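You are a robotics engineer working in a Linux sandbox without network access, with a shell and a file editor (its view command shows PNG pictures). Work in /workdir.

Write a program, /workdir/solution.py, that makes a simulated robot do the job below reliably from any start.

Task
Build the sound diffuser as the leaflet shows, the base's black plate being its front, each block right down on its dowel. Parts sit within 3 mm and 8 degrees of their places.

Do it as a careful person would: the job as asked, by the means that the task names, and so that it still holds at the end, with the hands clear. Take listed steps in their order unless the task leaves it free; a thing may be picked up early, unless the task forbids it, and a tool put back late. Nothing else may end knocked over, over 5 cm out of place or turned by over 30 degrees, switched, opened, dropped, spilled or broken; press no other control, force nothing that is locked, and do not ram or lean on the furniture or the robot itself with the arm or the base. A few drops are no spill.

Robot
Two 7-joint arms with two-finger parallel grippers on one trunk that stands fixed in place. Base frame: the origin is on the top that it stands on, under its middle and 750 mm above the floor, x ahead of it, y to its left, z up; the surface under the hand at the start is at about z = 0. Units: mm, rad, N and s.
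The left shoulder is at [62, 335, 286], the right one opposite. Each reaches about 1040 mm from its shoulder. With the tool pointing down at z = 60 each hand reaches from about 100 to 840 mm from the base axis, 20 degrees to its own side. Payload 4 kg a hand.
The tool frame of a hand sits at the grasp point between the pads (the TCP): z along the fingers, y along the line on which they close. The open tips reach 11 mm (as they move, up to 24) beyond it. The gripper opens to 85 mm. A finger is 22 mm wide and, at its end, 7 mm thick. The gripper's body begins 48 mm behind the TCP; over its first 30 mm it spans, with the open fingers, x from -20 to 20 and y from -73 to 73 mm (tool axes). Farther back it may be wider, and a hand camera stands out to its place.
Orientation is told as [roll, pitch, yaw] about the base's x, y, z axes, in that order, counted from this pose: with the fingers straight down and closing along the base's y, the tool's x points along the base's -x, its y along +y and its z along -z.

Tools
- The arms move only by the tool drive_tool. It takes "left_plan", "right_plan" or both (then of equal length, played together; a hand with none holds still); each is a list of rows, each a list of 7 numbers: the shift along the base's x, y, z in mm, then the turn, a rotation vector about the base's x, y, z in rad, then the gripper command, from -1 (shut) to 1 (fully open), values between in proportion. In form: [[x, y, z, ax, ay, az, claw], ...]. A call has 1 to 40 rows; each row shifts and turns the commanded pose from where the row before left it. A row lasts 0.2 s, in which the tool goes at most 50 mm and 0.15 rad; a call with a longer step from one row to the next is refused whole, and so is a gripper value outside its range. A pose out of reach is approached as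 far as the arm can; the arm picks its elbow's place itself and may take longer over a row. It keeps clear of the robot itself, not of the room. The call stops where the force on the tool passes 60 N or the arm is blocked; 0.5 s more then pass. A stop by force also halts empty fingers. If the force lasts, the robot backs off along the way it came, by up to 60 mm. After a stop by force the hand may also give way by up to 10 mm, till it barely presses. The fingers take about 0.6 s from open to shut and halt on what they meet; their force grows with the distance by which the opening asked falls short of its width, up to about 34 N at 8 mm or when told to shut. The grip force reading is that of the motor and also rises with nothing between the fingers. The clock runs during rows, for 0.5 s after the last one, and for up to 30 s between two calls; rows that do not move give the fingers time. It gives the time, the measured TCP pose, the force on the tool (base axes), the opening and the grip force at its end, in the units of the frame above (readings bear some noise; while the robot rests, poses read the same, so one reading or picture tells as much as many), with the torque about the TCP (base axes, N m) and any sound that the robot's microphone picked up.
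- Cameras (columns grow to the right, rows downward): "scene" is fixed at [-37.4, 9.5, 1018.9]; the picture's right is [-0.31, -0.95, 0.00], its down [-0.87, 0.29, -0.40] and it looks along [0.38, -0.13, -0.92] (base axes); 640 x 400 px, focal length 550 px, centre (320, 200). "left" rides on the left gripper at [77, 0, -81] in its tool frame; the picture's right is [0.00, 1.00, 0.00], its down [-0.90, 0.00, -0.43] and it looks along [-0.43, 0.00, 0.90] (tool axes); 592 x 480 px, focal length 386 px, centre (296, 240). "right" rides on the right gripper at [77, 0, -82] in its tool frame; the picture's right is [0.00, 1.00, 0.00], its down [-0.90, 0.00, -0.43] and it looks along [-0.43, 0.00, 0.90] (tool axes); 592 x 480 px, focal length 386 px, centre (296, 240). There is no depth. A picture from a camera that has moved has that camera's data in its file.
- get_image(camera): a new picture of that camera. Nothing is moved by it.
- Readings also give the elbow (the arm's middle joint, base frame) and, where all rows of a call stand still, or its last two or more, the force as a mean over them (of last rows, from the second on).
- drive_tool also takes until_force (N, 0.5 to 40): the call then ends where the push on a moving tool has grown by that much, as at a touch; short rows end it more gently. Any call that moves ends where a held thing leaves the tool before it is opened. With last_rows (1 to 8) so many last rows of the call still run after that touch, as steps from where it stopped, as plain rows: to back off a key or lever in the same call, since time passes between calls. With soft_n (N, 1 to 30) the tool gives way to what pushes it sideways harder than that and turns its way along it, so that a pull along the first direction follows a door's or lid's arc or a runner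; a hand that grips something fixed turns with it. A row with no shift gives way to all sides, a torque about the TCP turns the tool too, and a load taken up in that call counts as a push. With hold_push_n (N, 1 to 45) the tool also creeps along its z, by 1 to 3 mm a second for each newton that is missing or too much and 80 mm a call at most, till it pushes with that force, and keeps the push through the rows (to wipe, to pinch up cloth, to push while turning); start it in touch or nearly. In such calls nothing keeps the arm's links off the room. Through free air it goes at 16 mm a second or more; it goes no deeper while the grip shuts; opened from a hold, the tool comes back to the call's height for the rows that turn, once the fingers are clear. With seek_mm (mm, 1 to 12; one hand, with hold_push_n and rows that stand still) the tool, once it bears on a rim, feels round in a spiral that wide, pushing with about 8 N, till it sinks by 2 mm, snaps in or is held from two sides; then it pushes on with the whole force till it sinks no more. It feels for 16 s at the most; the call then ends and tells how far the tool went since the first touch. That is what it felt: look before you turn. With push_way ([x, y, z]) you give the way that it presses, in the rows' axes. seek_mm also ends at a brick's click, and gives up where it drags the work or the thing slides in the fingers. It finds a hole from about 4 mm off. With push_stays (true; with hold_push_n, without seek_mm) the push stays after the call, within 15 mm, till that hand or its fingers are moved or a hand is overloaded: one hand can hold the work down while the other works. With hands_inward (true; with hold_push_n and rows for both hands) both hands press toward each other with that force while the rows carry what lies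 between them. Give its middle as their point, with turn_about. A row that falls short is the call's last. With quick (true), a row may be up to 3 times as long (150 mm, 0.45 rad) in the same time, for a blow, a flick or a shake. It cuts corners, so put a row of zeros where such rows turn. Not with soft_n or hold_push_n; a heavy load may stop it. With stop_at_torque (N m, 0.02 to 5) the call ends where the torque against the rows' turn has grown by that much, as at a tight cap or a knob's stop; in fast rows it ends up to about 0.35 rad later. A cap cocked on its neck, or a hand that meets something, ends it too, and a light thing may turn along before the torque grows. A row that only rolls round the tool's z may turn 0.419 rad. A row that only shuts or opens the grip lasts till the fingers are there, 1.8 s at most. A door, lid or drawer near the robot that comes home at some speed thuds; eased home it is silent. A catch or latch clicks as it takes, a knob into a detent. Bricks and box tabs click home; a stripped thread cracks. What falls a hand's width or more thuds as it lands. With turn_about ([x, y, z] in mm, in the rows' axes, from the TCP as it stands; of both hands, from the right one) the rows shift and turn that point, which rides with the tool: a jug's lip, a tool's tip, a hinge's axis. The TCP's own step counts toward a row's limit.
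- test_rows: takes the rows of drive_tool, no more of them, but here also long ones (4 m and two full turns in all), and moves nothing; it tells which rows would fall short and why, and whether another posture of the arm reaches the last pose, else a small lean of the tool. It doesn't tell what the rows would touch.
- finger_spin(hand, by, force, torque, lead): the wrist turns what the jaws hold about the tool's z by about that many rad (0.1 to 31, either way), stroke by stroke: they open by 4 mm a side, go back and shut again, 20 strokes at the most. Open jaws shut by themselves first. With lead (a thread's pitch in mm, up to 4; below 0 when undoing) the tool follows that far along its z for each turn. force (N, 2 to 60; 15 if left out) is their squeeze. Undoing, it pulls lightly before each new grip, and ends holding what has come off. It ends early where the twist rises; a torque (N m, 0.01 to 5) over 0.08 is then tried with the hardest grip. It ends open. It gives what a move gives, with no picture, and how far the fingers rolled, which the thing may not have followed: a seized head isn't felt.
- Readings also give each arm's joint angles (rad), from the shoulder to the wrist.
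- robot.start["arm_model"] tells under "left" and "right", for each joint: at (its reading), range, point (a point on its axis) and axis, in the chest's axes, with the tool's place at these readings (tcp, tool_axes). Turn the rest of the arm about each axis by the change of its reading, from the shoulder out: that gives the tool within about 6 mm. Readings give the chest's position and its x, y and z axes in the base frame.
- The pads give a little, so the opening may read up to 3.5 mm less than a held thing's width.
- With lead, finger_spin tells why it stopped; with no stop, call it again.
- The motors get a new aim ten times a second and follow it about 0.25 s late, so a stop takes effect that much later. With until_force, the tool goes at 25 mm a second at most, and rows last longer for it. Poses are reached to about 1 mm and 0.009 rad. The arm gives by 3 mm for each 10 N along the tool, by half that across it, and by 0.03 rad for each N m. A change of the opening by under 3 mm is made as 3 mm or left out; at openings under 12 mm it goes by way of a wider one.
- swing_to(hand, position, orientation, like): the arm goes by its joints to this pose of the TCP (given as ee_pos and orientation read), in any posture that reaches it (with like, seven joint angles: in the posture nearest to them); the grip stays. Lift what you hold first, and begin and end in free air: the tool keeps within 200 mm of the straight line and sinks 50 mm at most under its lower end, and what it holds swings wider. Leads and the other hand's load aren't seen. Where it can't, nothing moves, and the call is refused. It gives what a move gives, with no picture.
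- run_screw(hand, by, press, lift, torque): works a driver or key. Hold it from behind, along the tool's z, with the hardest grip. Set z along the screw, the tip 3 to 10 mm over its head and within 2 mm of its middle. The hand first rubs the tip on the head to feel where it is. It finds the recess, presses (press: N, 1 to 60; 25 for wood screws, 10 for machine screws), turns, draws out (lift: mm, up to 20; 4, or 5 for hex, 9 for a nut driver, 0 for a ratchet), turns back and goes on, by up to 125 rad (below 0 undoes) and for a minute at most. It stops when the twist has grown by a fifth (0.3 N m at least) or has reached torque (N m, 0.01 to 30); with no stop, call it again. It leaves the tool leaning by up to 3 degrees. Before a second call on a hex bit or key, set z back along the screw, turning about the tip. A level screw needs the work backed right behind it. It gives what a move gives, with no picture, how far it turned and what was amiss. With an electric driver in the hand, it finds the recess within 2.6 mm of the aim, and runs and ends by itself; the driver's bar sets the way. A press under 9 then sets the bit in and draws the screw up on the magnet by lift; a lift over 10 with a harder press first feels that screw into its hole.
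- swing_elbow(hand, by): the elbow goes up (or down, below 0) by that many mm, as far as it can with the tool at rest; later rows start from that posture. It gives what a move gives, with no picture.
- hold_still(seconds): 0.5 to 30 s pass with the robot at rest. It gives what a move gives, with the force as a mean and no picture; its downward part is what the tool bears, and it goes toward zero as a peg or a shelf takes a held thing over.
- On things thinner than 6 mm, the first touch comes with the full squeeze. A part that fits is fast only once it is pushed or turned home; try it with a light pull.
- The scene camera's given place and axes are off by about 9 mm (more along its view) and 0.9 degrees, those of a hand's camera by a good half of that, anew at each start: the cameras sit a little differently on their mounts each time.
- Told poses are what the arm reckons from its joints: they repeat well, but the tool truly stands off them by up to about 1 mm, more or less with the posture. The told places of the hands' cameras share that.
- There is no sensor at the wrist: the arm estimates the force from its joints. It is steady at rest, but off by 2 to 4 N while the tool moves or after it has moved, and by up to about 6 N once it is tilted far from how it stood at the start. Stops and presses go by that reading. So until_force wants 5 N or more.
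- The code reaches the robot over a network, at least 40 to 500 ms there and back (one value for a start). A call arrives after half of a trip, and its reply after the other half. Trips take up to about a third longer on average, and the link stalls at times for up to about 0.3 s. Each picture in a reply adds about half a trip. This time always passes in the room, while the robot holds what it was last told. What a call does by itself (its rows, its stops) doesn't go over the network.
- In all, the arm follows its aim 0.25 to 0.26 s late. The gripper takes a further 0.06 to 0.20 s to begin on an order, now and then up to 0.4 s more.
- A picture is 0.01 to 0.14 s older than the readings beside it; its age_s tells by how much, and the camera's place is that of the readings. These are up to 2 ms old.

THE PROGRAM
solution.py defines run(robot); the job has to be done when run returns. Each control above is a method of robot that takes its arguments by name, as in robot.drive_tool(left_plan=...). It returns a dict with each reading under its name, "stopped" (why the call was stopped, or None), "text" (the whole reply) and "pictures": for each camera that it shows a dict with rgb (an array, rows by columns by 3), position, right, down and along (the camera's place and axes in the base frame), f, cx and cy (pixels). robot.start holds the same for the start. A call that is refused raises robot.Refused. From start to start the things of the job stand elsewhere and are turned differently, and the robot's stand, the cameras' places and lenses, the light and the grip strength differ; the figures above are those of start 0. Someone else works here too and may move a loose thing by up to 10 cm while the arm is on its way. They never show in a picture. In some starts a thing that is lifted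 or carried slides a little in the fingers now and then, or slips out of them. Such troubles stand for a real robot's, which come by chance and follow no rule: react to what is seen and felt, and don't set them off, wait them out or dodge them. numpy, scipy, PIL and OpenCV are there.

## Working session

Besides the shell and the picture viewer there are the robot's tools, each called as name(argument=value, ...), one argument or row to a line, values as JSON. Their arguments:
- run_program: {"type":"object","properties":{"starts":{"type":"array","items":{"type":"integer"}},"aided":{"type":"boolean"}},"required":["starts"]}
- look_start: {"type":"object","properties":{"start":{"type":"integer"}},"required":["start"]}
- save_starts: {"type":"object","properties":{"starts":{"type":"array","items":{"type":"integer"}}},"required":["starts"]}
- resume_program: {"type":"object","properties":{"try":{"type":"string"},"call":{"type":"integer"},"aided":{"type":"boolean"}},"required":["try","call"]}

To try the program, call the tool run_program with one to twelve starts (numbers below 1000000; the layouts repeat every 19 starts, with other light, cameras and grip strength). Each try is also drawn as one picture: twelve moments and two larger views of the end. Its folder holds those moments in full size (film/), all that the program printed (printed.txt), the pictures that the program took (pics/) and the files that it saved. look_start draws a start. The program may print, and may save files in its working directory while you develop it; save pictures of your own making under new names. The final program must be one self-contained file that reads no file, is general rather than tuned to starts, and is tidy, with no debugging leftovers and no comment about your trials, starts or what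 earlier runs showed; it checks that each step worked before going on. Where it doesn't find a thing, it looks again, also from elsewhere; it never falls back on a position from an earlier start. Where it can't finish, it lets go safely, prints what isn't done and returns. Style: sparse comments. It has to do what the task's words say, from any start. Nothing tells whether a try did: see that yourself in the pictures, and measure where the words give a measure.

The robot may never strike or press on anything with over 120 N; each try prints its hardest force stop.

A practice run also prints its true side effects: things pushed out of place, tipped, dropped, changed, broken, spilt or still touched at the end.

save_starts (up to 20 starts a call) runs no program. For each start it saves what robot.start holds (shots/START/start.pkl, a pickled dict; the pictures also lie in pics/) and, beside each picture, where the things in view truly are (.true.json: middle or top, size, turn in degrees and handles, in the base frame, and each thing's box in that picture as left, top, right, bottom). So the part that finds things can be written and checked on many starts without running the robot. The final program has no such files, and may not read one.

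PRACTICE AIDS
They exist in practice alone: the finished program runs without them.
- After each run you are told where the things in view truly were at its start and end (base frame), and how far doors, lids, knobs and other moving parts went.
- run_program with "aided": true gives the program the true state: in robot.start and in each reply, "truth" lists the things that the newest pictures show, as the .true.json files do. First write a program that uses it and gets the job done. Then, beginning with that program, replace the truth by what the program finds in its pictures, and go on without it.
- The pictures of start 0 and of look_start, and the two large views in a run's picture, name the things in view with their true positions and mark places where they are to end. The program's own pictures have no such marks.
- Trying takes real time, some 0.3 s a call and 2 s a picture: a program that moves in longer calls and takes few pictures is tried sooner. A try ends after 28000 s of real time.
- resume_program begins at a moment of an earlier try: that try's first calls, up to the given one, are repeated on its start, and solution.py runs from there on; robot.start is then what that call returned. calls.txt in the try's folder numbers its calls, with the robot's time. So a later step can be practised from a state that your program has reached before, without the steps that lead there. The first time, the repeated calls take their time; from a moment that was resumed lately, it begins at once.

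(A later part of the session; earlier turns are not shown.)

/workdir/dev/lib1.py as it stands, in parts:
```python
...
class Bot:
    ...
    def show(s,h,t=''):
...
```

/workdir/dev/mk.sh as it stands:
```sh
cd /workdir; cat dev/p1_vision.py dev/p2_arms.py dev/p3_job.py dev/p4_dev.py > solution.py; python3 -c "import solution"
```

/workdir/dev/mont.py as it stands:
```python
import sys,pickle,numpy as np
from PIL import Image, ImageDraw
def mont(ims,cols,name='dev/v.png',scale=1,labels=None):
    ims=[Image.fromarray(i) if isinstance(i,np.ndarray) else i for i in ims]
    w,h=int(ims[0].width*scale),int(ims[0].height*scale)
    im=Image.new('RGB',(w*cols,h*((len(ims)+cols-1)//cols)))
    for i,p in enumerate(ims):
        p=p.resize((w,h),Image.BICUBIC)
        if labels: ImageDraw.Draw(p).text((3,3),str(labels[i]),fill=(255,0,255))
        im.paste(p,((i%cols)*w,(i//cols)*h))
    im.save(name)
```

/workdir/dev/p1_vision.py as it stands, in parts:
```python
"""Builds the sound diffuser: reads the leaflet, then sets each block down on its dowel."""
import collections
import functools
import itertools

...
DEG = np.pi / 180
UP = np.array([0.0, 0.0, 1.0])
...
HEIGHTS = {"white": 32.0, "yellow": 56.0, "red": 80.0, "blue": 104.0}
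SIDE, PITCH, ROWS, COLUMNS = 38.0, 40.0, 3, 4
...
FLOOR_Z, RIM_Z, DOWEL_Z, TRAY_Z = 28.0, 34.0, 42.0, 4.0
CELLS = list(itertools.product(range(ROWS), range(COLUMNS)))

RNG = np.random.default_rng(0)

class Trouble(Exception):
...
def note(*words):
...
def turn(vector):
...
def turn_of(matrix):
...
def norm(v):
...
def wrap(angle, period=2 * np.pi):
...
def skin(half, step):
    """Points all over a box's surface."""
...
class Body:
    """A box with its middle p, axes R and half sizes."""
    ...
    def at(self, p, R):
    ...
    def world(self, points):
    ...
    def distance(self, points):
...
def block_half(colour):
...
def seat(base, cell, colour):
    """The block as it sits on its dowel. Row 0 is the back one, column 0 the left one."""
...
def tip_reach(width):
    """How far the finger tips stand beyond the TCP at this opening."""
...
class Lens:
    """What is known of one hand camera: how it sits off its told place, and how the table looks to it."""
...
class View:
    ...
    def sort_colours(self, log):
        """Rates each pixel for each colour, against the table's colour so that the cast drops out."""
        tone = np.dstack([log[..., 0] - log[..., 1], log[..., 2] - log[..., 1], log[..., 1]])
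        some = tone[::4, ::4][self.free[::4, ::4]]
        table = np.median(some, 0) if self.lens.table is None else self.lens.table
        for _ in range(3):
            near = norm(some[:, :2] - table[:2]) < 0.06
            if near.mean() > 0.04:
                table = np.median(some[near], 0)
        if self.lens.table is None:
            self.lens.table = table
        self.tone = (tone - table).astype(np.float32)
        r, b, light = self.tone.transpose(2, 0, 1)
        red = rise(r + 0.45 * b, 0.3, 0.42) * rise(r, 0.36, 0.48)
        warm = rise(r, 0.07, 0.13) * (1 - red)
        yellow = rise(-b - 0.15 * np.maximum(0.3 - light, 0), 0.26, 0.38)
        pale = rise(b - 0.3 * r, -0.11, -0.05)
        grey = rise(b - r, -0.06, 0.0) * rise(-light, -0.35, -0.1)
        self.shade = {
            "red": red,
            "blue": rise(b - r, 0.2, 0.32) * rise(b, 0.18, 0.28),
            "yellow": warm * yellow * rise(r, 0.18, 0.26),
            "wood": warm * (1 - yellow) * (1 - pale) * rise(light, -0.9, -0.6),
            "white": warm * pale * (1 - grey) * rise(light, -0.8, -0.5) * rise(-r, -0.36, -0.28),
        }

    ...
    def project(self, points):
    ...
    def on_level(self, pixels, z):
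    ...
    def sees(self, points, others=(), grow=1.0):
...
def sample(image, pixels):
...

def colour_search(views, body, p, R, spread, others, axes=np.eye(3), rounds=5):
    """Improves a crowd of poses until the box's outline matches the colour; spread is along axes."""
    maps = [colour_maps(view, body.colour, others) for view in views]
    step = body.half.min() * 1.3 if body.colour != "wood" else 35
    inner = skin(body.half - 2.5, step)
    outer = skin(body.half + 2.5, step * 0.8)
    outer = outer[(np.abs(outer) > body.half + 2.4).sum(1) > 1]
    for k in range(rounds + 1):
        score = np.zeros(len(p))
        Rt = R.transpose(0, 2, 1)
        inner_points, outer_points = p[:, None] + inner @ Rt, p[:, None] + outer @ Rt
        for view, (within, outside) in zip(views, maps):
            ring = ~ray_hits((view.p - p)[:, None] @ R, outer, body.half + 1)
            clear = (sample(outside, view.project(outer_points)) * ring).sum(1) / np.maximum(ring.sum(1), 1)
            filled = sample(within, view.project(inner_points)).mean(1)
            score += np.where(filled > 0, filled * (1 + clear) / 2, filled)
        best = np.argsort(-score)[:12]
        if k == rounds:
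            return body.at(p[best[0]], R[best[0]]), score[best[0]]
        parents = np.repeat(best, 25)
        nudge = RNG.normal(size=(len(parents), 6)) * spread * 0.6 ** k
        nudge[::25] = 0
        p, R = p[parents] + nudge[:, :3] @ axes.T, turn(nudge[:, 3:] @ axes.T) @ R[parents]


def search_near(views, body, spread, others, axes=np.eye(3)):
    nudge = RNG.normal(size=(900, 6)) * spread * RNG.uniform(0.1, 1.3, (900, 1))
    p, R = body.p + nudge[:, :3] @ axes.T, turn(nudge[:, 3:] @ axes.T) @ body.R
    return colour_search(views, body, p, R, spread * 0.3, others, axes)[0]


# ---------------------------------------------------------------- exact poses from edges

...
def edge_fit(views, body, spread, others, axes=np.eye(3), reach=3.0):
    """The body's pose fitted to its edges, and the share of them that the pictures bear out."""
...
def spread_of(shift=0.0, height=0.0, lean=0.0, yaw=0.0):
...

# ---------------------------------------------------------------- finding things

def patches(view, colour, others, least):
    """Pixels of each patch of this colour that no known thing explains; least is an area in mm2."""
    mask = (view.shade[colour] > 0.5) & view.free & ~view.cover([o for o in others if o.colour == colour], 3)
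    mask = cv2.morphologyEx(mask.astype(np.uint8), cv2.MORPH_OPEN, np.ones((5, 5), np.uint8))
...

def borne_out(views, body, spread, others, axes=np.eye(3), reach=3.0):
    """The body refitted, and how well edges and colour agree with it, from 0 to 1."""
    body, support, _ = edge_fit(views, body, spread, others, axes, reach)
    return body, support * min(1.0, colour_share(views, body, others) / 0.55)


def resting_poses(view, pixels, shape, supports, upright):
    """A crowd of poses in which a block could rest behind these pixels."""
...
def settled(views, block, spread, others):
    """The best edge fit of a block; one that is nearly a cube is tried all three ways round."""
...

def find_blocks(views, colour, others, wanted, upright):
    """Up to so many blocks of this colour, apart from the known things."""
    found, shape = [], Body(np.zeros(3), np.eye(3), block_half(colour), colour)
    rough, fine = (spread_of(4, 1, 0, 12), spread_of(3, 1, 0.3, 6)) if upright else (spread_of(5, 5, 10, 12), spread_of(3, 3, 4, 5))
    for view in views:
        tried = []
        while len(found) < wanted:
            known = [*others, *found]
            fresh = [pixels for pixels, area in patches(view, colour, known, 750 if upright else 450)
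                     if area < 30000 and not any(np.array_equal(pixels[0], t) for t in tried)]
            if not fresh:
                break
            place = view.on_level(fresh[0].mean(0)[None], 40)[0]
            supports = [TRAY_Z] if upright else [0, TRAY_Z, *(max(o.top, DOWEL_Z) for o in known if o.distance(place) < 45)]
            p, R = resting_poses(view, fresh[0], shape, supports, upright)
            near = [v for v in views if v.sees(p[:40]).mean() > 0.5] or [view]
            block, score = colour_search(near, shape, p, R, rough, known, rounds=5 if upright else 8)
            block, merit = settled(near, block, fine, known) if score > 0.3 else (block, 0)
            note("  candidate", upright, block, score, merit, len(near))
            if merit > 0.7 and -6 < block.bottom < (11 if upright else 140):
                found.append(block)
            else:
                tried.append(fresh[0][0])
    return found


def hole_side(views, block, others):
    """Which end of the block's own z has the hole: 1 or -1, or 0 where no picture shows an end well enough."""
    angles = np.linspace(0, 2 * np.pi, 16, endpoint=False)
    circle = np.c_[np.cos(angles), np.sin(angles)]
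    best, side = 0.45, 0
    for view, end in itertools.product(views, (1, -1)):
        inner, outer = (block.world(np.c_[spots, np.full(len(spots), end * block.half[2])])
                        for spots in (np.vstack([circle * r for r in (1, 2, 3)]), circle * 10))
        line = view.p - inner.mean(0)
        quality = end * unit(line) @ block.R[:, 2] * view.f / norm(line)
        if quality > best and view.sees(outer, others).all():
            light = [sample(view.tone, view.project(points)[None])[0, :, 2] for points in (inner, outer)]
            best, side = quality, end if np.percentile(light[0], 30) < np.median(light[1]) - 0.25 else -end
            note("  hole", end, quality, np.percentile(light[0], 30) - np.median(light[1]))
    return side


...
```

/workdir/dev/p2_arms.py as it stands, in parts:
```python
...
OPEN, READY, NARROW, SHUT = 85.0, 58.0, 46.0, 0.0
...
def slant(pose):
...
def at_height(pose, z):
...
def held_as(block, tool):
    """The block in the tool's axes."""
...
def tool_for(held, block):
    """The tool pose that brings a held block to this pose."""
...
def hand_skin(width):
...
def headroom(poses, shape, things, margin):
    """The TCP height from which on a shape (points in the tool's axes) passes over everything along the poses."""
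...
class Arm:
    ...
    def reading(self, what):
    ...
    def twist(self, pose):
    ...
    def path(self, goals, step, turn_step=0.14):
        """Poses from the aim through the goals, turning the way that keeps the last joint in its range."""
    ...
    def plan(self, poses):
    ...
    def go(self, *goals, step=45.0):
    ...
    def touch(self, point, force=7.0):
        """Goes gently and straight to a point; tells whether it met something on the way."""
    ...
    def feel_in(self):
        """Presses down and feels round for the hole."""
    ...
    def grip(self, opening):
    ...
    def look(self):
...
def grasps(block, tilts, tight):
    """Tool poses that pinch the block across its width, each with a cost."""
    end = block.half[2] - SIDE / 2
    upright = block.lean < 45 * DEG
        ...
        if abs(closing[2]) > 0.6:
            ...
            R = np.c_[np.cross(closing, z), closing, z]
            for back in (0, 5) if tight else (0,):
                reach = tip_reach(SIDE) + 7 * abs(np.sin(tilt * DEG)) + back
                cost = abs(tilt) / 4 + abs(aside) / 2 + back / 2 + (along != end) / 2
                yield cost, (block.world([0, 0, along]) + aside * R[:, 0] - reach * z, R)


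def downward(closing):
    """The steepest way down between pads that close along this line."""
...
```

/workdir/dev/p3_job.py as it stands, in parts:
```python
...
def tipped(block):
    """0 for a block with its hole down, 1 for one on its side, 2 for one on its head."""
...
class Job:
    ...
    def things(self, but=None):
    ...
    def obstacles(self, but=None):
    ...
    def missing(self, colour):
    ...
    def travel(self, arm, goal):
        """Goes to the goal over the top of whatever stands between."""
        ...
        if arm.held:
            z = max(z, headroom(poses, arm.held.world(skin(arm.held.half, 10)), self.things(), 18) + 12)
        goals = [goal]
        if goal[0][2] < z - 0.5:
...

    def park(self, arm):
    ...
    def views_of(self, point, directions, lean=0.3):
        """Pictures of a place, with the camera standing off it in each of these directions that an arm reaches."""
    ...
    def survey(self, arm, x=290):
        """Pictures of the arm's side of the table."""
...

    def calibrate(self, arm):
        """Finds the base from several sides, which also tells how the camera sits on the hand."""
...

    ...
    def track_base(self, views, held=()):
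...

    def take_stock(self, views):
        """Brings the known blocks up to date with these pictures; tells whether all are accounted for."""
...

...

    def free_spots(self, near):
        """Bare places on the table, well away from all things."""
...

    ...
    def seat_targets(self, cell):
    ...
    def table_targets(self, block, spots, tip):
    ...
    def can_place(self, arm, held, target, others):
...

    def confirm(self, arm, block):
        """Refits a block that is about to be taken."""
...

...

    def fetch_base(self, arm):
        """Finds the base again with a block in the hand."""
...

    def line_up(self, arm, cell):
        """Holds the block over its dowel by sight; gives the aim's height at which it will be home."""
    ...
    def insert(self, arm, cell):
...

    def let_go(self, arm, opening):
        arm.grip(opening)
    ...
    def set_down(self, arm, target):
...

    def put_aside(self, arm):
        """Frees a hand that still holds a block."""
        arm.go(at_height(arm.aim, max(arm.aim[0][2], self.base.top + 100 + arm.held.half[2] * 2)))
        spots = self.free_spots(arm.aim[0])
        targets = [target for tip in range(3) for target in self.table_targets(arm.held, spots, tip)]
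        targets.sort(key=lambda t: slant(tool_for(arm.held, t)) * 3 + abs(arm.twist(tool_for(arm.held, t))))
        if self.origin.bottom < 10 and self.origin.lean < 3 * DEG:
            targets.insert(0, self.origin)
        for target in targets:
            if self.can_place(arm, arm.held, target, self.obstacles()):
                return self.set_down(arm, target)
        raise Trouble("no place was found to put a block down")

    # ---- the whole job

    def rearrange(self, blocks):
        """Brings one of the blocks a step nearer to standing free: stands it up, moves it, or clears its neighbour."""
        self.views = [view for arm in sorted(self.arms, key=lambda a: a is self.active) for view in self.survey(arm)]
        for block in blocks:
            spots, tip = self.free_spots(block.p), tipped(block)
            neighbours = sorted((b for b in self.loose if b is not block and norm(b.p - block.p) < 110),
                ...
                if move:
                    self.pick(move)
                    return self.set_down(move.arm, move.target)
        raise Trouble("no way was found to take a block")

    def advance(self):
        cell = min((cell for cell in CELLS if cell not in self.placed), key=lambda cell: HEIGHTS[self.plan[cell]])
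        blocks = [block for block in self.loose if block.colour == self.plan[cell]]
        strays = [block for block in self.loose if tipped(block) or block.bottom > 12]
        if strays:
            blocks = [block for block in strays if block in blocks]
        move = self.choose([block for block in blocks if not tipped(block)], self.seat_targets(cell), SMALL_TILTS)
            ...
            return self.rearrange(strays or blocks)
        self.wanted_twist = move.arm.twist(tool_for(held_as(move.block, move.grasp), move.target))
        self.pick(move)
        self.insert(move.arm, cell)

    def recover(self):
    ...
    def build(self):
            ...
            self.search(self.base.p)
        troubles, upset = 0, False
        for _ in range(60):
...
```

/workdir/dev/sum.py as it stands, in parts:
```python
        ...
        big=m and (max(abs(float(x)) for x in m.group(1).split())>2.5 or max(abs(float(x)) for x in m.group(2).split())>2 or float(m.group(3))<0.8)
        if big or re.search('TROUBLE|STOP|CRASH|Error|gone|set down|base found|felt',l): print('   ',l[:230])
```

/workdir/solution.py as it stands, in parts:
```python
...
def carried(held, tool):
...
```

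```bash
cd /workdir && cat > dev/t4.py <<'E'
import sys,pickle; sys.path.insert(0,'dev'); sys.path.insert(0,'.')
from mont import mont
import numpy as np
D=pickle.load(open('dev/sights.pkl','rb'))
for k,d in enumerate(D):
    if d['run'] in('011_start5','011_start7'): print(k,d['run'],d['i'],d['held'][3],np.round(d['held'][0],1),np.round(d['new'][0],1),np.round(d['tool'][0],0))
E
python3 dev/t4.py; grep -v -E "candidate|hole|enter" runs/011_start5/notes.txt | tail -32 | cut -c1-220;  grep -v -E "candidate|hole|enter" runs/011_start7/notes.txt | tail -12 | cut -c1-220
```

```text
89 011_start5 40 white [-0.8  0.  20.6] [-1.9  1.  21.4] [ 249. -179.   90.]
90 011_start5 42 white [-1.9  1.  21.4] [-1.9  0.6 21.7] [ 250. -179.   87.]
91 011_start5 56 white [-0.1  0.  21.8] [-1.4  0.7 22.6] [204. -60.  92.]
92 011_start5 58 white [-1.4  0.7 22.6] [-1.5  1.2 22.7] [206. -58.  90.]
93 011_start5 73 white [ 0.5  0.  19.9] [ 0.8 -0.3 20. ] [ 164. -140.   89.]
94 011_start5 75 white [ 0.8 -0.3 20. ] [ 0.9 -0.3 20.2] [ 165. -142.   86.]
95 011_start5 89 yellow [-0.3  0.  31.9] [-0.2 -0.1 32.2] [245. -96. 131.]
96 011_start5 104 yellow [ 1.5  0.  34. ] [ 1.6  0.7 38.8] [ 208. -178.  134.]
97 011_start5 106 yellow [ 1.6  0.7 38.8] [ 1.3  0.9 38.7] [ 208. -180.  131.]
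98 011_start5 108 yellow [ 1.3  0.9 38.7] [ 1.6  1.1 38.9] [ 208. -179.  133.]
99 011_start5 122 yellow [-3.2  0.  38.7] [-3.4  0.2 37.7] [163. -43. 135.]
100 011_start5 124 yellow [-3.4  0.2 37.7] [-3.2 -0.1 37.8] [165. -45. 132.]
101 011_start5 126 yellow [-3.2 -0.1 37.8] [-3.5  0.3 37.2] [164. -44. 128.]
102 011_start5 140 red [ 0.1  0.  45.2] [ 0.2  0.4 46. ] [ 246. -140.  182.]
103 011_start5 142 red [ 0.2  0.4 46. ] [ 0.2  0.1 45.6] [ 244. -141.  178.]
104 011_start5 144 red [ 0.2  0.1 45.6] [ 0.2  0.3 46. ] [ 244. -140.  176.]
105 011_start5 158 red [-0.8  0.  44.3] [-1.7  0.4 46.3] [ 206. -101.  205.]
106 011_start5 160 red [-1.7  0.4 46.3] [-1.2  0.6 46.3] [206. -98. 202.]
107 011_start5 163 red [-1.2  0.6 46.3] [-6.9  0.8 56.4] [206. -99. 126.]
108 011_start5 166 red [-6.9  0.8 56.4] [-6.9  0.8 56.4] [260.  64. 119.]
109 011_start5 169 red [-6.9  0.8 56.4] [-6.9  0.8 56.4] [260.  64. 120.]
110 011_start5 172 red [-6.9  0.8 56.4] [-6.9  0.8 56.4] [260.  64. 119.]
111 011_start5 175 red [-6.9  0.8 56.4] [-6.9  0.8 56.4] [260.  64. 119.]
112 011_start5 178 red [-6.9  0.8 56.4] [-6.9  0.8 56.4] [260.  64. 120.]
113 011_start7 40 white [ 1.   0.  21.8] [ 0.7 -0.1 22.7] [ 289. -174.   93.]
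114 011_start7 54 white [ 0.1  0.  20. ] [-16.    0.4  16.9] [263. -50.  90.]
[145] base <wood [ 204.9 -120.    16.9] yaw 0.6 lean 0.0 err [ 0.1 -1.  -0.1] -0.4 t0> 1.00 83
[145] shift 0.46 0.13
[147] lowered (0, 2) True -0.62 [1.5 0.  2.3]
[150] seated (0, 2) [-0.12 -0.15 -0.3 ] -0.53 1.00
[151] move right <red [260.2 244.9  45.4] yaw -86.3 lean 0.1 err [ 0.2 -0.1  1.4] 0.7 t0> to [204.66 -99.96  68.  ] cost 3.43 -176.30 -179.41 0.07 0.11 58.00 False
[153] confirm <red [259.9 244.6  44.9] yaw -86.5 lean 0.2 err [-0.1 -0.4  0.9] 0.5 t0> [-0.34 -0.32 -0.49] 0.97
[156] confirm <red [259.6 244.6  44.7] yaw -86.9 lean 0.4 err [-0.4 -0.4  0.7] 0.1 t0> [-0.27 -0.01 -0.22] 1.00
[157] gripped 38.00
[159] sight [-0.87  0.44  2.03] [-0.2  -0.08 -0.13] 1.00 <red [ 204.9 -101.3  158.4] yaw -89.1 lean 0.1 err [-1.1 -0.3 -0.6] -1.1 t0>
[159] base <wood [ 204.9 -119.3   16.8] yaw 0.6 lean 0.0 err [ 0.1 -0.3 -0.2] -0.4 t0> 1.00 145
[159] shift 2.00 0.30
[161] sight [ 0.54  0.21 -0.03] [-0.    0.16 -0.14] 0.98 <red [204.4 -99.2 155.4] yaw -89.4 lean 0.2 err [-0.6 -0.2 -0.6] -0.4 t0>
[161] base <wood [ 204.8 -119.7   16.8] yaw 0.6 lean 0.0 err [-0.  -0.7 -0.2] -0.4 t0> 1.00 145
[161] shift 0.58 0.17
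[163] lowered (1, 1) True 11.83 [-0.2 -0.3  0.3]
[164] sight [-5.7   0.18 10.16] [  0.02 -23.09   0.04] 0.60 <red [198.8 -99.5  69.2] yaw -89.3 lean 22.9 err [ -6.2  -0.5 -11.8] -0.3 t0>
[164] TROUBLE the block sits badly in the fingers
[165] spots [[380. -80.   0.] [200.  80.   0.] [260.  80.   0.] [380. -20.   0.]]
[167] sight [ 3.49 -0.74 14.11] [ 0.05 13.27 -0.04] 0.35 <red [260.6  88.8  53.1] yaw -0.0 lean 13.4 err [  0.6   7.8 -24.9] -1.0 t23>
[167] TROUBLE the held block could not be made out
[168] spots [[260.  80.   0.] [320.  60.   0.] [200.  80.   0.] [360.  20.   0.]]
[170] sight [ 6.97 -0.3  18.05] [-0.02  3.47 -0.07] 0.38 <red [260.9  93.5  51.1] yaw -0.0 lean 3.6 err [  0.9  12.5 -26.9] -1.0 t23>
[170] TROUBLE the held block could not be made out
[171] spots [[260.  80.   0.] [320.  60.   0.] [200.  80.   0.] [360.  20.   0.]]
[173] sight [ 7.61 -1.38 18.49] [ 0.01  3.91 -0.11] 0.46 <red [259.7  94.2  50.7] yaw -0.0 lean 3.9 err [ -1.3  12.2 -27.3] -1.0 t23>
[173] TROUBLE the held block could not be made out
[174] spots [[260.  80.   0.] [320.  60.   0.] [200.  80.   0.] [360.  20.   0.]]
[176] sight [ 6.1  -0.43 24.46] [-0.05  4.82 -0.02] 0.31 <red [260.8  95.5  44.7] yaw -0.2 lean 4.9 err [ -0.2  13.5 -33.3] -1.2 t23>
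[176] TROUBLE the held block could not be made out
[177] spots [[260.  80.   0.] [320.  60.   0.] [200.  80.   0.] [360.  20.   0.]]
[179] sight [ 3.83 -0.41 13.86] [ 0.05 13.54 -0.03] 0.37 <red [260.6  88.9  53.7] yaw 0.1 lean 13.5 err [  0.6   6.9 -24.3] -0.9 t23>
[179] TROUBLE the held block could not be made out
[55] shift 16.96 25.69
[56] TROUBLE the block sits badly in the fingers
[57] spots [[240.  80.   0.] [380.  60.   0.] [180.  80.   0.] [320.  60.   0.]]
[57] TROUBLE no place was found to put a block down
[58] spots [[240.  80.   0.] [380.  60.   0.] [180.  80.   0.] [320.  60.   0.]]
[58] TROUBLE no place was found to put a block down
[59] spots [[240.  80.   0.] [380.  60.   0.] [180.  80.   0.] [320.  60.   0.]]
[59] TROUBLE no place was found to put a block down
[60] spots [[240.  80.   0.] [380.  60.   0.] [180.  80.   0.] [320.  60.   0.]]
[60] TROUBLE no place was found to put a block down
[61] spots [[240.  80.   0.] [380.  60.   0.] [180.  80.   0.] [320.  60.   0.]]
[61] TROUBLE no place was found to put a block down
```

```bash
cd /workdir && cat > dev/t4.py <<'E'
import sys,pickle; sys.path.insert(0,'dev'); sys.path.insert(0,'.')
from mont import mont
import numpy as np
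D=pickle.load(open('dev/sights.pkl','rb'))
ks=[int(a) for a in sys.argv[1:]]
mont([D[k]['pic']['rgb'] for k in ks],3,scale=0.85,labels=ks)
E
python3 dev/t4.py 106 107 113 114 99 60
```

```text
(no output)
```

View /workdir/dev/v.png

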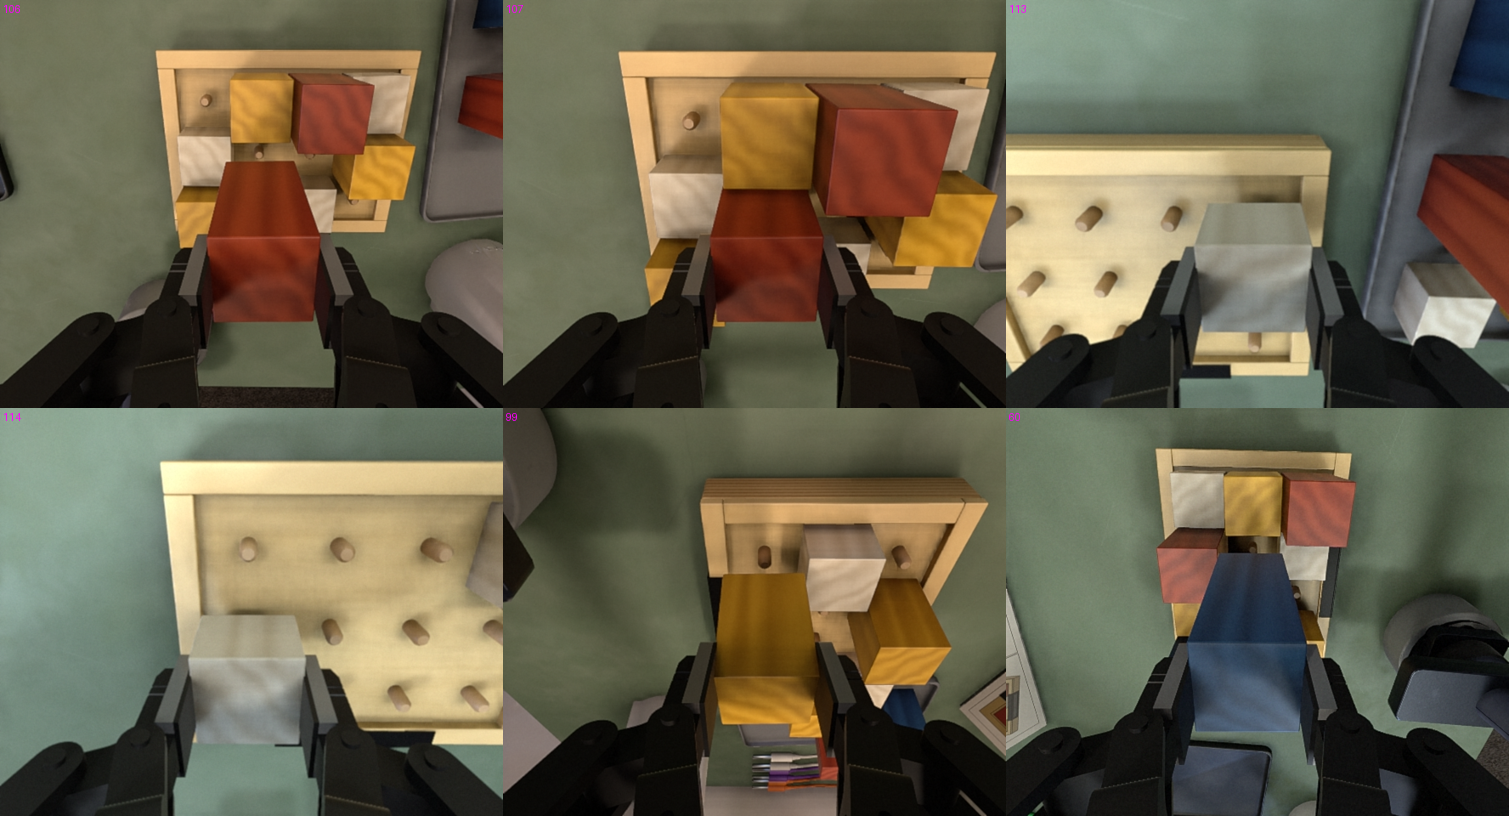

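```bash
cd /workdir && python3 - <<'E'
s=open('dev/p1_vision.py').read()
old=s[s.index("        some = tone[::4, ::4][self.free[::4, ::4]]"):s.index("        self.tone = (tone - table)")]
new='''        if self.lens.table is None:
            some = sample(tone, self.project(TABLE_SPOTS[self.sees(TABLE_SPOTS)])[None])[0]
            some = some[some[:, 0] <= np.median(some[:, 0])]
            alike = norm(some[:, None, :2] - some[:, :2]) < 0.035
            self.lens.table = np.median(some[alike[alike.sum(1).argmax()]], 0)
        some, table = tone[::4, ::4][self.free[::4, ::4]], self.lens.table
        near = norm(some[:, :2] - table[:2]) < 0.05
        if near.mean() > 0.04:
            table = np.median(some[near], 0)
'''
s=s.replace(old,new)
s=s.replace('''CELLS = list(itertools.product(range(ROWS), range(COLUMNS)))
''','''CELLS = list(itertools.product(range(ROWS), range(COLUMNS)))
TABLE_SPOTS = np.array(list(itertools.product(range(150, 400, 12), range(-400, 401, 12), [0.0])))
''')
s=s.replace('''def hole_side(''','''def find_held(view, guess, others):
    """The block between the fingers, which may have slid or swung there, and the share of its edges that show."""
    p, R = view.tool
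    pads, fits = p + 12 * R[:, 2], []
    for swing, drop in itertools.product((0, 6, -6, 14, -14, 24, -24), (0, 4, 8, 12, 16, 20, 24, -4)):
        swung = turn(R[:, 1] * swing * DEG)
        start = guess.at(pads + swung @ (guess.p - drop * UP - pads), swung @ guess.R)
        block, support, _ = edge_fit([view], start, IN_HAND, others, R)
        fits.append((support - norm(block.p - guess.p) / 300 - norm(turn_of(block.R @ guess.R.T)) / 3, block, support))
        if fits[-1][0] > 0.92:
            break
    return max(fits, key=lambda fit: fit[0])[1:]


def hole_side(''')
s=s.replace('''# ---------------------------------------------------------------- finding things
''','''# ---------------------------------------------------------------- finding things

IN_HAND = np.array([3.0, 0.8, 3.0, 0.3 * DEG, 4 * DEG, 0.3 * DEG])

''')
open('dev/p1_vision.py','w').write(s)
E
sh dev/mk.sh; cat > dev/t5.py <<'E'
import sys,pickle,time; sys.path.insert(0,'dev'); sys.path.insert(0,'.')
from solution import *
D=pickle.load(open('dev/sights.pkl','rb'))
rng=np.random.default_rng(1); bad=0; t=time.time(); E=[]
for k,d in enumerate(D):
    if 108<=k<=112: continue
    lens=Lens(); lens.mount=d['mount']; lens.table=d['table']
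    v=View(d['pic'],lens,d['tool'],d['width'])
    others=[Body(*t) for t in d['things']]
    g=carried(Body(*d['held']),d['tool'])
    ref,s=find_held(v,g,others)
    T=[t for t in d['truth'] if t['name']==g.colour+' block']; tr=min(T,key=lambda t:norm(ref.p-t['centre']))
    e=ref.p-tr['centre']; E.append(e)
    if s<0.9 or abs(e).max()>2.2 or abs(ref.lean/DEG-tr['tilt'])>1.5: print('ref',k,g.colour,round(s,2),e,round(ref.lean/DEG,1),tr['tilt'])
    for j in range(3):
        p,R=d['tool']; pads=p+12*R[:,2]; dz=rng.uniform(0,20); sw=rng.normal()*rng.choice([1,8]); S=turn(R[:,1]*sw*DEG)
        g2=ref.at(pads+S@(ref.p-pads)+dz*UP+R[:,0]*rng.normal()*1.5,S@ref.R)
        b,s2=find_held(v,g2,others)
        low=b.world([0,0,-b.half[2]])-ref.world([0,0,-b.half[2]])
        if norm(low[:2])>0.8 or abs(low[2])>2: bad+=1; print('   ',k,g.colour,f'dz {dz:.0f} sw {sw:.0f}',round(s2,2),round(s,2),low,round((b.lean-ref.lean)/DEG,1))
print(bad,time.time()-t,np.mean(E,0),np.std(E,0))
E
python3 dev/t5.py
```

```text
ref 43 white 0.96 [-2.58 -0.29  0.57] 0.5 0
ref 45 white 0.94 [-2.51  0.43  1.03] 2.9 3
ref 47 yellow 1.0 [-2.54 -0.03  0.56] 0.7 1
    58 blue dz 0 sw -11 0.98 0.95 [ 0.04 -0.58  2.28] 0.4
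ref 59 blue 1.0 [-2.2   0.35  0.27] 0.2 0
ref 62 blue 1.0 [-2.22  0.39 -0.95] 0.5 0
ref 63 blue 0.97 [-2.34  1.51 -0.36] 0.4 0
    99 yellow dz 17 sw 16 0.92 0.96 [-0.01  4.79  1.54] 9.8
    116 white dz 20 sw 1 1.0 0.97 [-1.73  0.47 26.97] 5.8
    120 white dz 18 sw -5 0.92 0.97 [-4.82  0.95 26.89] 3.9
    120 white dz 12 sw 4 0.97 0.97 [ 0.85 -0.19  0.26] 3.9
ref 132 red 0.89 [ 1.64 -0.46  0.6 ] 1.0 1
5 92.43979072570801 [-0.46  0.13  0.11] [0.85 0.78 0.55]
```

```bash
cd /workdir && python3 - <<'E'
s=open('dev/p1_vision.py').read()
def rep(old,new,count=1):
    global s
    assert s.count(old)>=1,old
    s=s.replace(old,new)
rep(s[s.index("def search_near("):s.index("# ---------------------------------------------------------------- exact poses")],"")
rep('''def colour_search(views, body, p, R, spread, others, axes=np.eye(3), rounds=5):
    """Improves a crowd of poses until the box's outline matches the colour; spread is along axes."""''','''def colour_search(views, body, p, R, spread, others, rounds):
    """Improves a crowd of poses until the box's outline matches the colour."""''')
rep("p, R = p[parents] + nudge[:, :3] @ axes.T, turn(nudge[:, 3:] @ axes.T) @ R[parents]","p, R = p[parents] + nudge[:, :3], turn(nudge[:, 3:]) @ R[parents]")
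rep('''def borne_out(views, body, spread, others, axes=np.eye(3), reach=3.0):
    """The body refitted, and how well edges and colour agree with it, from 0 to 1."""
    body, support, _ = edge_fit(views, body, spread, others, axes, reach)''','''def borne_out(views, body, spread, others, reach=3.0):
    """The body refitted, and how well edges and colour agree with it, from 0 to 1."""
    body, support, _ = edge_fit(views, body, spread, others, reach=reach)''')
rep(s[s.index("def find_blocks("):s.index("def find_held(")],'''def find_blocks(views, colour, others, upright):
    """Blocks of this colour, one by one, apart from the known things."""
    known, shape = list(others), Body(np.zeros(3), np.eye(3), block_half(colour), colour)
    rough = spread_of(4, 1, 0, 12) if upright else spread_of(5, 5, 10, 12)
    fine = spread_of(3, 1, 0.3, 6) if upright else spread_of(3, 3, 4, 5)
    for view in views:
        tried = []
        for _ in range(8):
            fresh = [pixels for pixels, area in patches(view, colour, known, 750 if upright else 450)
                     if area < 30000 and not any(np.array_equal(pixels[0], t) for t in tried)]
            if not fresh:
                break
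            place = view.on_level(fresh[0].mean(0)[None], 40)[0]
            props = [] if upright else [0, *(max(o.top, DOWEL_Z) for o in known if o.distance(place) < 45)]
            p, R = resting_poses(view, fresh[0], shape, [TRAY_Z, *props], upright)
            near = [v for v in views if v.sees(p[:40]).mean() > 0.5] or [view]
            block, score = colour_search(near, shape, p, R, rough, known, rounds=5 if upright else 8)
            block, merit = settled(near, block, fine, known) if score > 0.3 else (block, 0)
            note("  candidate", upright, block, score, merit, len(near))
            if merit > (0.7 if upright else 0.6) and -6 < block.bottom < (11 if upright else 140):
                known.append(block)
                yield block
            else:
                tried.append(fresh[0][0])


''')
open('dev/p1_vision.py','w').write(s)

s=open('dev/p2_arms.py').read()
rep('''            for back in (0, 5) if tight else (0,):
                reach = tip_reach(SIDE) + 7 * abs(np.sin(tilt * DEG)) + back
                cost = abs(tilt) / 4 + abs(aside) / 2 + back / 2 + (along != end) / 2''','''            for back in (-12, 0, 5) if tight else (-12, 0):
                reach = tip_reach(SIDE) + 7 * abs(np.sin(tilt * DEG)) + back
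                cost = abs(tilt) / 4 + abs(aside) / 2 + max(back / 2, back / 8) + (along != end) / 2''')
open('dev/p2_arms.py','w').write(s)

s=open('dev/p3_job.py').read()
rep('''IN_HAND = np.array([3.0, 0.8, 3.0, 0.3 * DEG, 4 * DEG, 0.3 * DEG])
SLID = np.array([6.0, 0.5, 6.0, 0.0, 10 * DEG, 0.0])
''','')
rep('''            z = max(z, headroom(poses, arm.held.world(skin(arm.held.half, 10)), self.things(), 18) + 12)
''','''            z = max(z, headroom(poses, arm.held.world(skin(arm.held.half, 10)), self.things(), 18) + 12)
''')
rep(s[s.index("    def take_stock("):s.index("    def free_spots(")],'''    def drop_moved(self, views, blocks, least):
        """Strikes off those blocks that the pictures do not show where they were; tells whether there are any."""
        count = len(self.loose)
        for block in blocks:
            others = self.things(block)
            showing = [view for view in views if view.sees(block.world(skin(block.half, 10)), others).mean() > 0.6]
            merit = borne_out(showing, block, spread_of(2, 1, 1, 3), others)[1] if showing else 1.0
            if merit < 0.8:
                note("weak", block, merit, least)
            if merit < least:
                note("gone", block, merit)
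                self.loose.remove(block)
        return len(self.loose) < count

    def take_stock(self, views):
        """Brings the known blocks up to date with these pictures; tells whether all are accounted for."""
        self.views = views
        self.drop_moved(views, list(self.loose), 0.6)
        for upright, colour in itertools.product((True, False), reversed(HEIGHTS)):
            for block in find_blocks(views, colour, self.things(), upright) if self.missing(colour) else ():
                self.enter(block, views, upright)
                if not self.missing(colour):
                    break
        return not any(map(self.missing, HEIGHTS))

    def enter(self, block, views, sure):
        """Lists a block that has been found, after a closer look unless its pose and its hole are plain."""
        side = hole_side(views, block, self.things()) if sure else 0
        if not side:
            along = np.arctan2(block.R[1, 2], block.R[0, 2])
            views = self.views_of(block.p, along + np.array([0, 2, 1, 3]) * np.pi / 2, 0.7 if block.lean > 0.7 else 0.25)
            block, merit = settled(views, block, spread_of(3, 3, 4, 4), self.things()) if views else (block, 0)
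            side = hole_side(views, block, self.things()) if merit > 0.65 else 0
            note("closer", block, merit, len(views))
        if side > 0:
            block.R = block.R * [1, -1, -1]
        note("enter", block, side, tipped(block))
        for cell in CELLS:
            home = norm(seat(self.base, cell, block.colour).p - block.p) < 4
            if side and home and self.plan[cell] == block.colour and not tipped(block):
                self.placed[cell] = block.colour
                return
        if side:
            self.loose.append(block)

    def search(self, point):
        """Looks round a place, then over the whole table, till the base and all blocks are known again."""
        views = self.views_of(np.array([*point[:2], 30.0]), np.array([1, 0, -1, 2]) * np.pi / 2)
        views += self.views_of(self.base.p, [np.pi], 0.1)
        if self.track_base(views) and self.take_stock(views):
            return
        for x in (290, 360, 240):
            wide = self.survey_all(x)
            if self.track_base(wide) and self.take_stock(wide + views):
                return
        raise Trouble("not all blocks were found")

''')
rep('''    def calibrate(self, arm):''','''    def survey_all(self, x=290):
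        return [view for arm in sorted(self.arms, key=lambda a: a is not self.active) for view in self.survey(arm, x)]

    def calibrate(self, arm):''')
rep("self.views = [view for arm in sorted(self.arms, key=lambda a: a is self.active) for view in self.survey(arm)]","self.views = self.survey_all()")
rep(s[s.index("    def confirm("):s.index("    def fetch_base(")],'''    def confirm(self, view, block):
        """Refits a block that is about to be taken."""
        others = self.things(block)
        if view.sees(block.world(skin(block.half, 10)), others, 3).mean() < 0.4:
            note("hidden")
            return
        seen, merit = borne_out([view], block, spread_of(3, 1, 0.3 if block.lean < 3 * DEG else 2, 4), others, 4)
        note("confirm", seen, seen.p - block.p, merit)
        if merit < 0.65 or norm(seen.p - block.p) > 7:
            self.loose.remove(block)
            raise Trouble("a block was not where it had been")
        block.p, block.R = seen.p, seen.R

    def pick(self, move):
        arm, block = move.arm, move.block
        held, way = held_as(block, move.grasp), downward(move.grasp[1][:, 1])
        arm.aim, arm.opening = arm.pose, move.opening
        near = [other for other in self.loose if norm(other.p - block.p) < 130]
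        run_in = move.grasp[0] - 30 * way, move.grasp[1]
        z = max(headroom([run_in], hand_skin(move.opening), self.things(), 12) + 15, run_in[0][2] + 20)
        self.travel(arm, at_height(run_in, max(z, max(other.top for other in near) + 32)))
        view = arm.look()
        self.confirm(view, block)
        if self.drop_moved([view], [other for other in near if other is not block], 0.4):
            raise Trouble("a block was not where it had been")
        p, R = tool_for(held, block)
        arm.go(at_height((p - 30 * way, R), arm.aim[0][2]))
        if (way[2] > -0.99 and arm.touch(p - 30 * way)) or arm.touch(p):
            self.loose.remove(block)
            raise Trouble("the fingers met something")
        self.confirm(arm.look(), block)
        arm.grip(SHUT)
        note("gripped", arm.width)
        self.loose.remove(block)
        if abs(arm.width - SIDE) > 3.5:
            raise Trouble("the grip missed")
        arm.held, self.origin = held_as(block, arm.pose), block
        arm.held.p[1] = 0

    def sight(self, arm):
        """A picture, and the held block as it shows there."""
        view = arm.look()
        block, support = find_held(view, carried(arm.held, view.tool), self.things())
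        held = held_as(block, view.tool)
        note("sight", held.p - arm.held.p, turn_of(held.R @ arm.held.R.T) / DEG, support, block)
        if support < 0.65:
            raise Trouble("the held block could not be made out")
        arm.held = held
        return view, block

''')
rep(s[s.index("    def line_up("):s.index("    def let_go(")],'''    def hover_height(self, arm, place, margin):
        """The TCP height at which hand and block clear all that stands within the margin."""
        block = arm.held.world(skin(arm.held.half, 10))
        return max(headroom([place], block, [self.base, *self.seats()], margin),
                   headroom([place], np.vstack([block, hand_skin(READY)]), self.things(), 18)) + 12

    def line_up(self, arm, cell, target):
        """Holds the block over its dowel by sight; gives the aim's height at which it will be home."""
        shift = np.inf
        for _ in range(8):
            targets = sorted(self.seat_targets(cell), key=lambda t: norm(turn_of(t.R @ target.R.T)))
            target = next((t for t in targets if self.can_place(arm, arm.held, t, self.obstacles())), None)
            if not target:
                raise Trouble("the block sits badly in the fingers")
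            place = tool_for(arm.held, target)
            low, high = (self.hover_height(arm, place, margin) for margin in (18, 200))
            if norm(place[0][:2] - arm.aim[0][:2]) > 6 or arm.aim[0][2] < low - 9:
                arm.go(at_height(arm.aim, max(arm.aim[0][2], high)))
                self.travel(arm, at_height(place, high))
            view, block = self.sight(arm)
            if not self.track_base([view], [block]):
                self.fetch_base(arm)
                continue
            target = min(self.seat_targets(cell), key=lambda t: norm(turn_of(t.R @ target.R.T)))
            place = tool_for(held_as(block, arm.aim), target)
            shift, swing = norm(target.p[:2] - block.p[:2]), norm(turn_of(target.R @ block.R.T))
            note("shift", shift, swing / DEG)
            low, z = self.hover_height(arm, place, 18), arm.aim[0][2]
            if shift < 6 and swing < 4 * DEG and z > low - 9:
                arm.go(at_height(place, np.clip(z - 3, low - 6, low)))
                if shift < 0.9 and swing < 1.2 * DEG and z < low + 10:
                    return place[0][2]
            else:
                self.travel(arm, at_height(place, max(z, low)))
        if shift > 2.5:
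            raise Trouble("the block could not be lined up")
        return place[0][2]

    def insert(self, arm, cell, target):
        for _ in range(3):
            home = self.line_up(arm, cell, target)
            touched = arm.touch(at_height(arm.aim, home - 5)[0])
            note("lowered", cell, touched, arm.aim[0][2] - home, arm.reading("ft_force"))
            if 3.5 < arm.aim[0][2] - home < DOWEL_Z - FLOOR_Z + 3:
                view, block = self.sight(arm)
                if norm(block.p[:2] - seat(self.base, cell, block.colour).p[:2]) < 3.5:
                    arm.feel_in()
                    touched = arm.touch(at_height(arm.aim, home - 5)[0])
                    note("felt", touched, arm.aim[0][2] - home)
            if touched and arm.aim[0][2] < home + 3.5:
                break
        else:
            raise Trouble("a block did not go down")
        self.let_go(arm, NARROW)
        self.placed[cell] = self.plan[cell]
        if not self.check_seats([arm.look()], [cell]):
            raise Trouble("a block was not seen on its dowel")

    def check_seats(self, views, cells):
        """Strikes off those cells whose blocks are not seen right down in their places; tells whether all are."""
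        self.track_base(views)
        seats = dict(zip(self.placed, self.seats()))
        for cell in cells:
            target = seats[cell]
            others = [other for other in [self.base, *seats.values(), *self.loose] if other is not target]
            top = target.world(skin(target.half, 10) * [1, 1, 0] + target.half * UP)
            showing = [view for view in views if view.sees(top, others).mean() > 0.6]
            seen, merit = borne_out(showing or views, target, spread_of(1.5, 3, 0.5, 2), others)
            note("seated" if len(cells) == 1 else "final", cell, seen.p - target.p, wrap(seen.yaw - target.yaw) / DEG, merit, len(showing))
            if merit < 0.6 or norm(seen.p[:2] - target.p[:2]) > 2.5 or abs(seen.p[2] - target.p[2]) > 4.5:
                del self.placed[cell]
        return all(cell in self.placed for cell in cells)

''')
rep(s[s.index("    def put_aside("):s.index("    # ---- the whole job")],'''    def put_aside(self, arm):
        """Frees a hand that still holds a block."""
        arm.go(at_height(arm.aim, max(arm.aim[0][2], self.hover_height(arm, arm.aim, 200))))
        spots = self.free_spots(arm.aim[0])
        targets = [target for tip in range(3) for target in self.table_targets(arm.held, spots, tip)]
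        targets.sort(key=lambda t: slant(tool_for(arm.held, t)) * 3 + abs(arm.twist(tool_for(arm.held, t))))
        if self.origin.bottom < 10 and self.origin.lean < 3 * DEG:
            targets.append(self.origin)
        for target in targets:
            if self.can_place(arm, arm.held, target, self.obstacles()):
                return self.set_down(arm, target)
        self.lower_and_open(arm, [*spots, self.origin.p][0])

    def lower_and_open(self, arm, spot):
        """Lowers whatever the hand holds at this spot till it touches, and lets go."""
        self.travel(arm, (np.array([*spot[:2], arm.aim[0][2]]), arm.aim[1]))
        arm.touch(at_height(arm.aim, tip_reach(SIDE))[0])
        self.let_go(arm, READY)

''')
rep('''        self.wanted_twist = move.arm.twist(tool_for(held_as(move.block, move.grasp), move.target))
        self.pick(move)
        self.insert(move.arm, cell)
''','''        self.pick(move)
        self.insert(move.arm, cell, move.target)

    def inspect(self):
        """Looks at the finished work from above."""
        views = [view for y in (-45, 45)
                 for view in self.views_of(self.base.world([0, y, 60]), [np.pi, np.pi / 2, -np.pi / 2], 0.1)]
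        if not self.check_seats(views, CELLS):
            raise Trouble("a block was not seen on its dowel")
''')
rep(s[s.index("        troubles, upset = 0, False"):],'''        troubles, upset = collections.Counter(), False
        for _ in range(80):
            try:
                if upset:
                    self.recover()
                upset = False
                if len(self.placed) == len(CELLS):
                    return self.inspect()
                self.advance()
            except Trouble as trouble:
                note("TROUBLE", trouble)
                upset = True
                troubles[len(self.placed)] += 1
                if troubles[len(self.placed)] > 6:
                    raise
        raise Trouble("too many moves were needed")

    def withdraw(self):
        """Sets down what a hand still holds and takes both hands clear."""
        for arm in sorted(self.arms, key=lambda a: a is not self.active):
            if arm.held:
                with contextlib.suppress(Trouble):
                    self.put_aside(arm)
            with contextlib.suppress(Trouble):
                if arm.held:
                    self.lower_and_open(arm, self.origin.p)
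                self.park(arm)


def run(robot):
    job = Job(robot)
    try:
        job.build()
    except Trouble as trouble:
        cells = [(row + 1, column + 1) for row, column in CELLS if (row, column) not in job.placed]
        print(f"Not finished: {trouble}. Not done (row from the back, column from the left): {cells}")
    job.withdraw()
''')
open('dev/p3_job.py','w').write(s)
s=open('dev/p1_vision.py').read()
rep("import collections\n","import collections\nimport contextlib\n")
open('dev/p1_vision.py','w').write(s)
s=open('dev/sum.py').read()
rep("'TROUBLE|STOP|CRASH|Error|gone|set down|base found|felt'","'TROUBLE|STOP|CRASH|Error|gone|set down|base found|felt|closer'")
open('dev/sum.py','w').write(s)
E
sh dev/mk.sh
```

```text
(no output)
```

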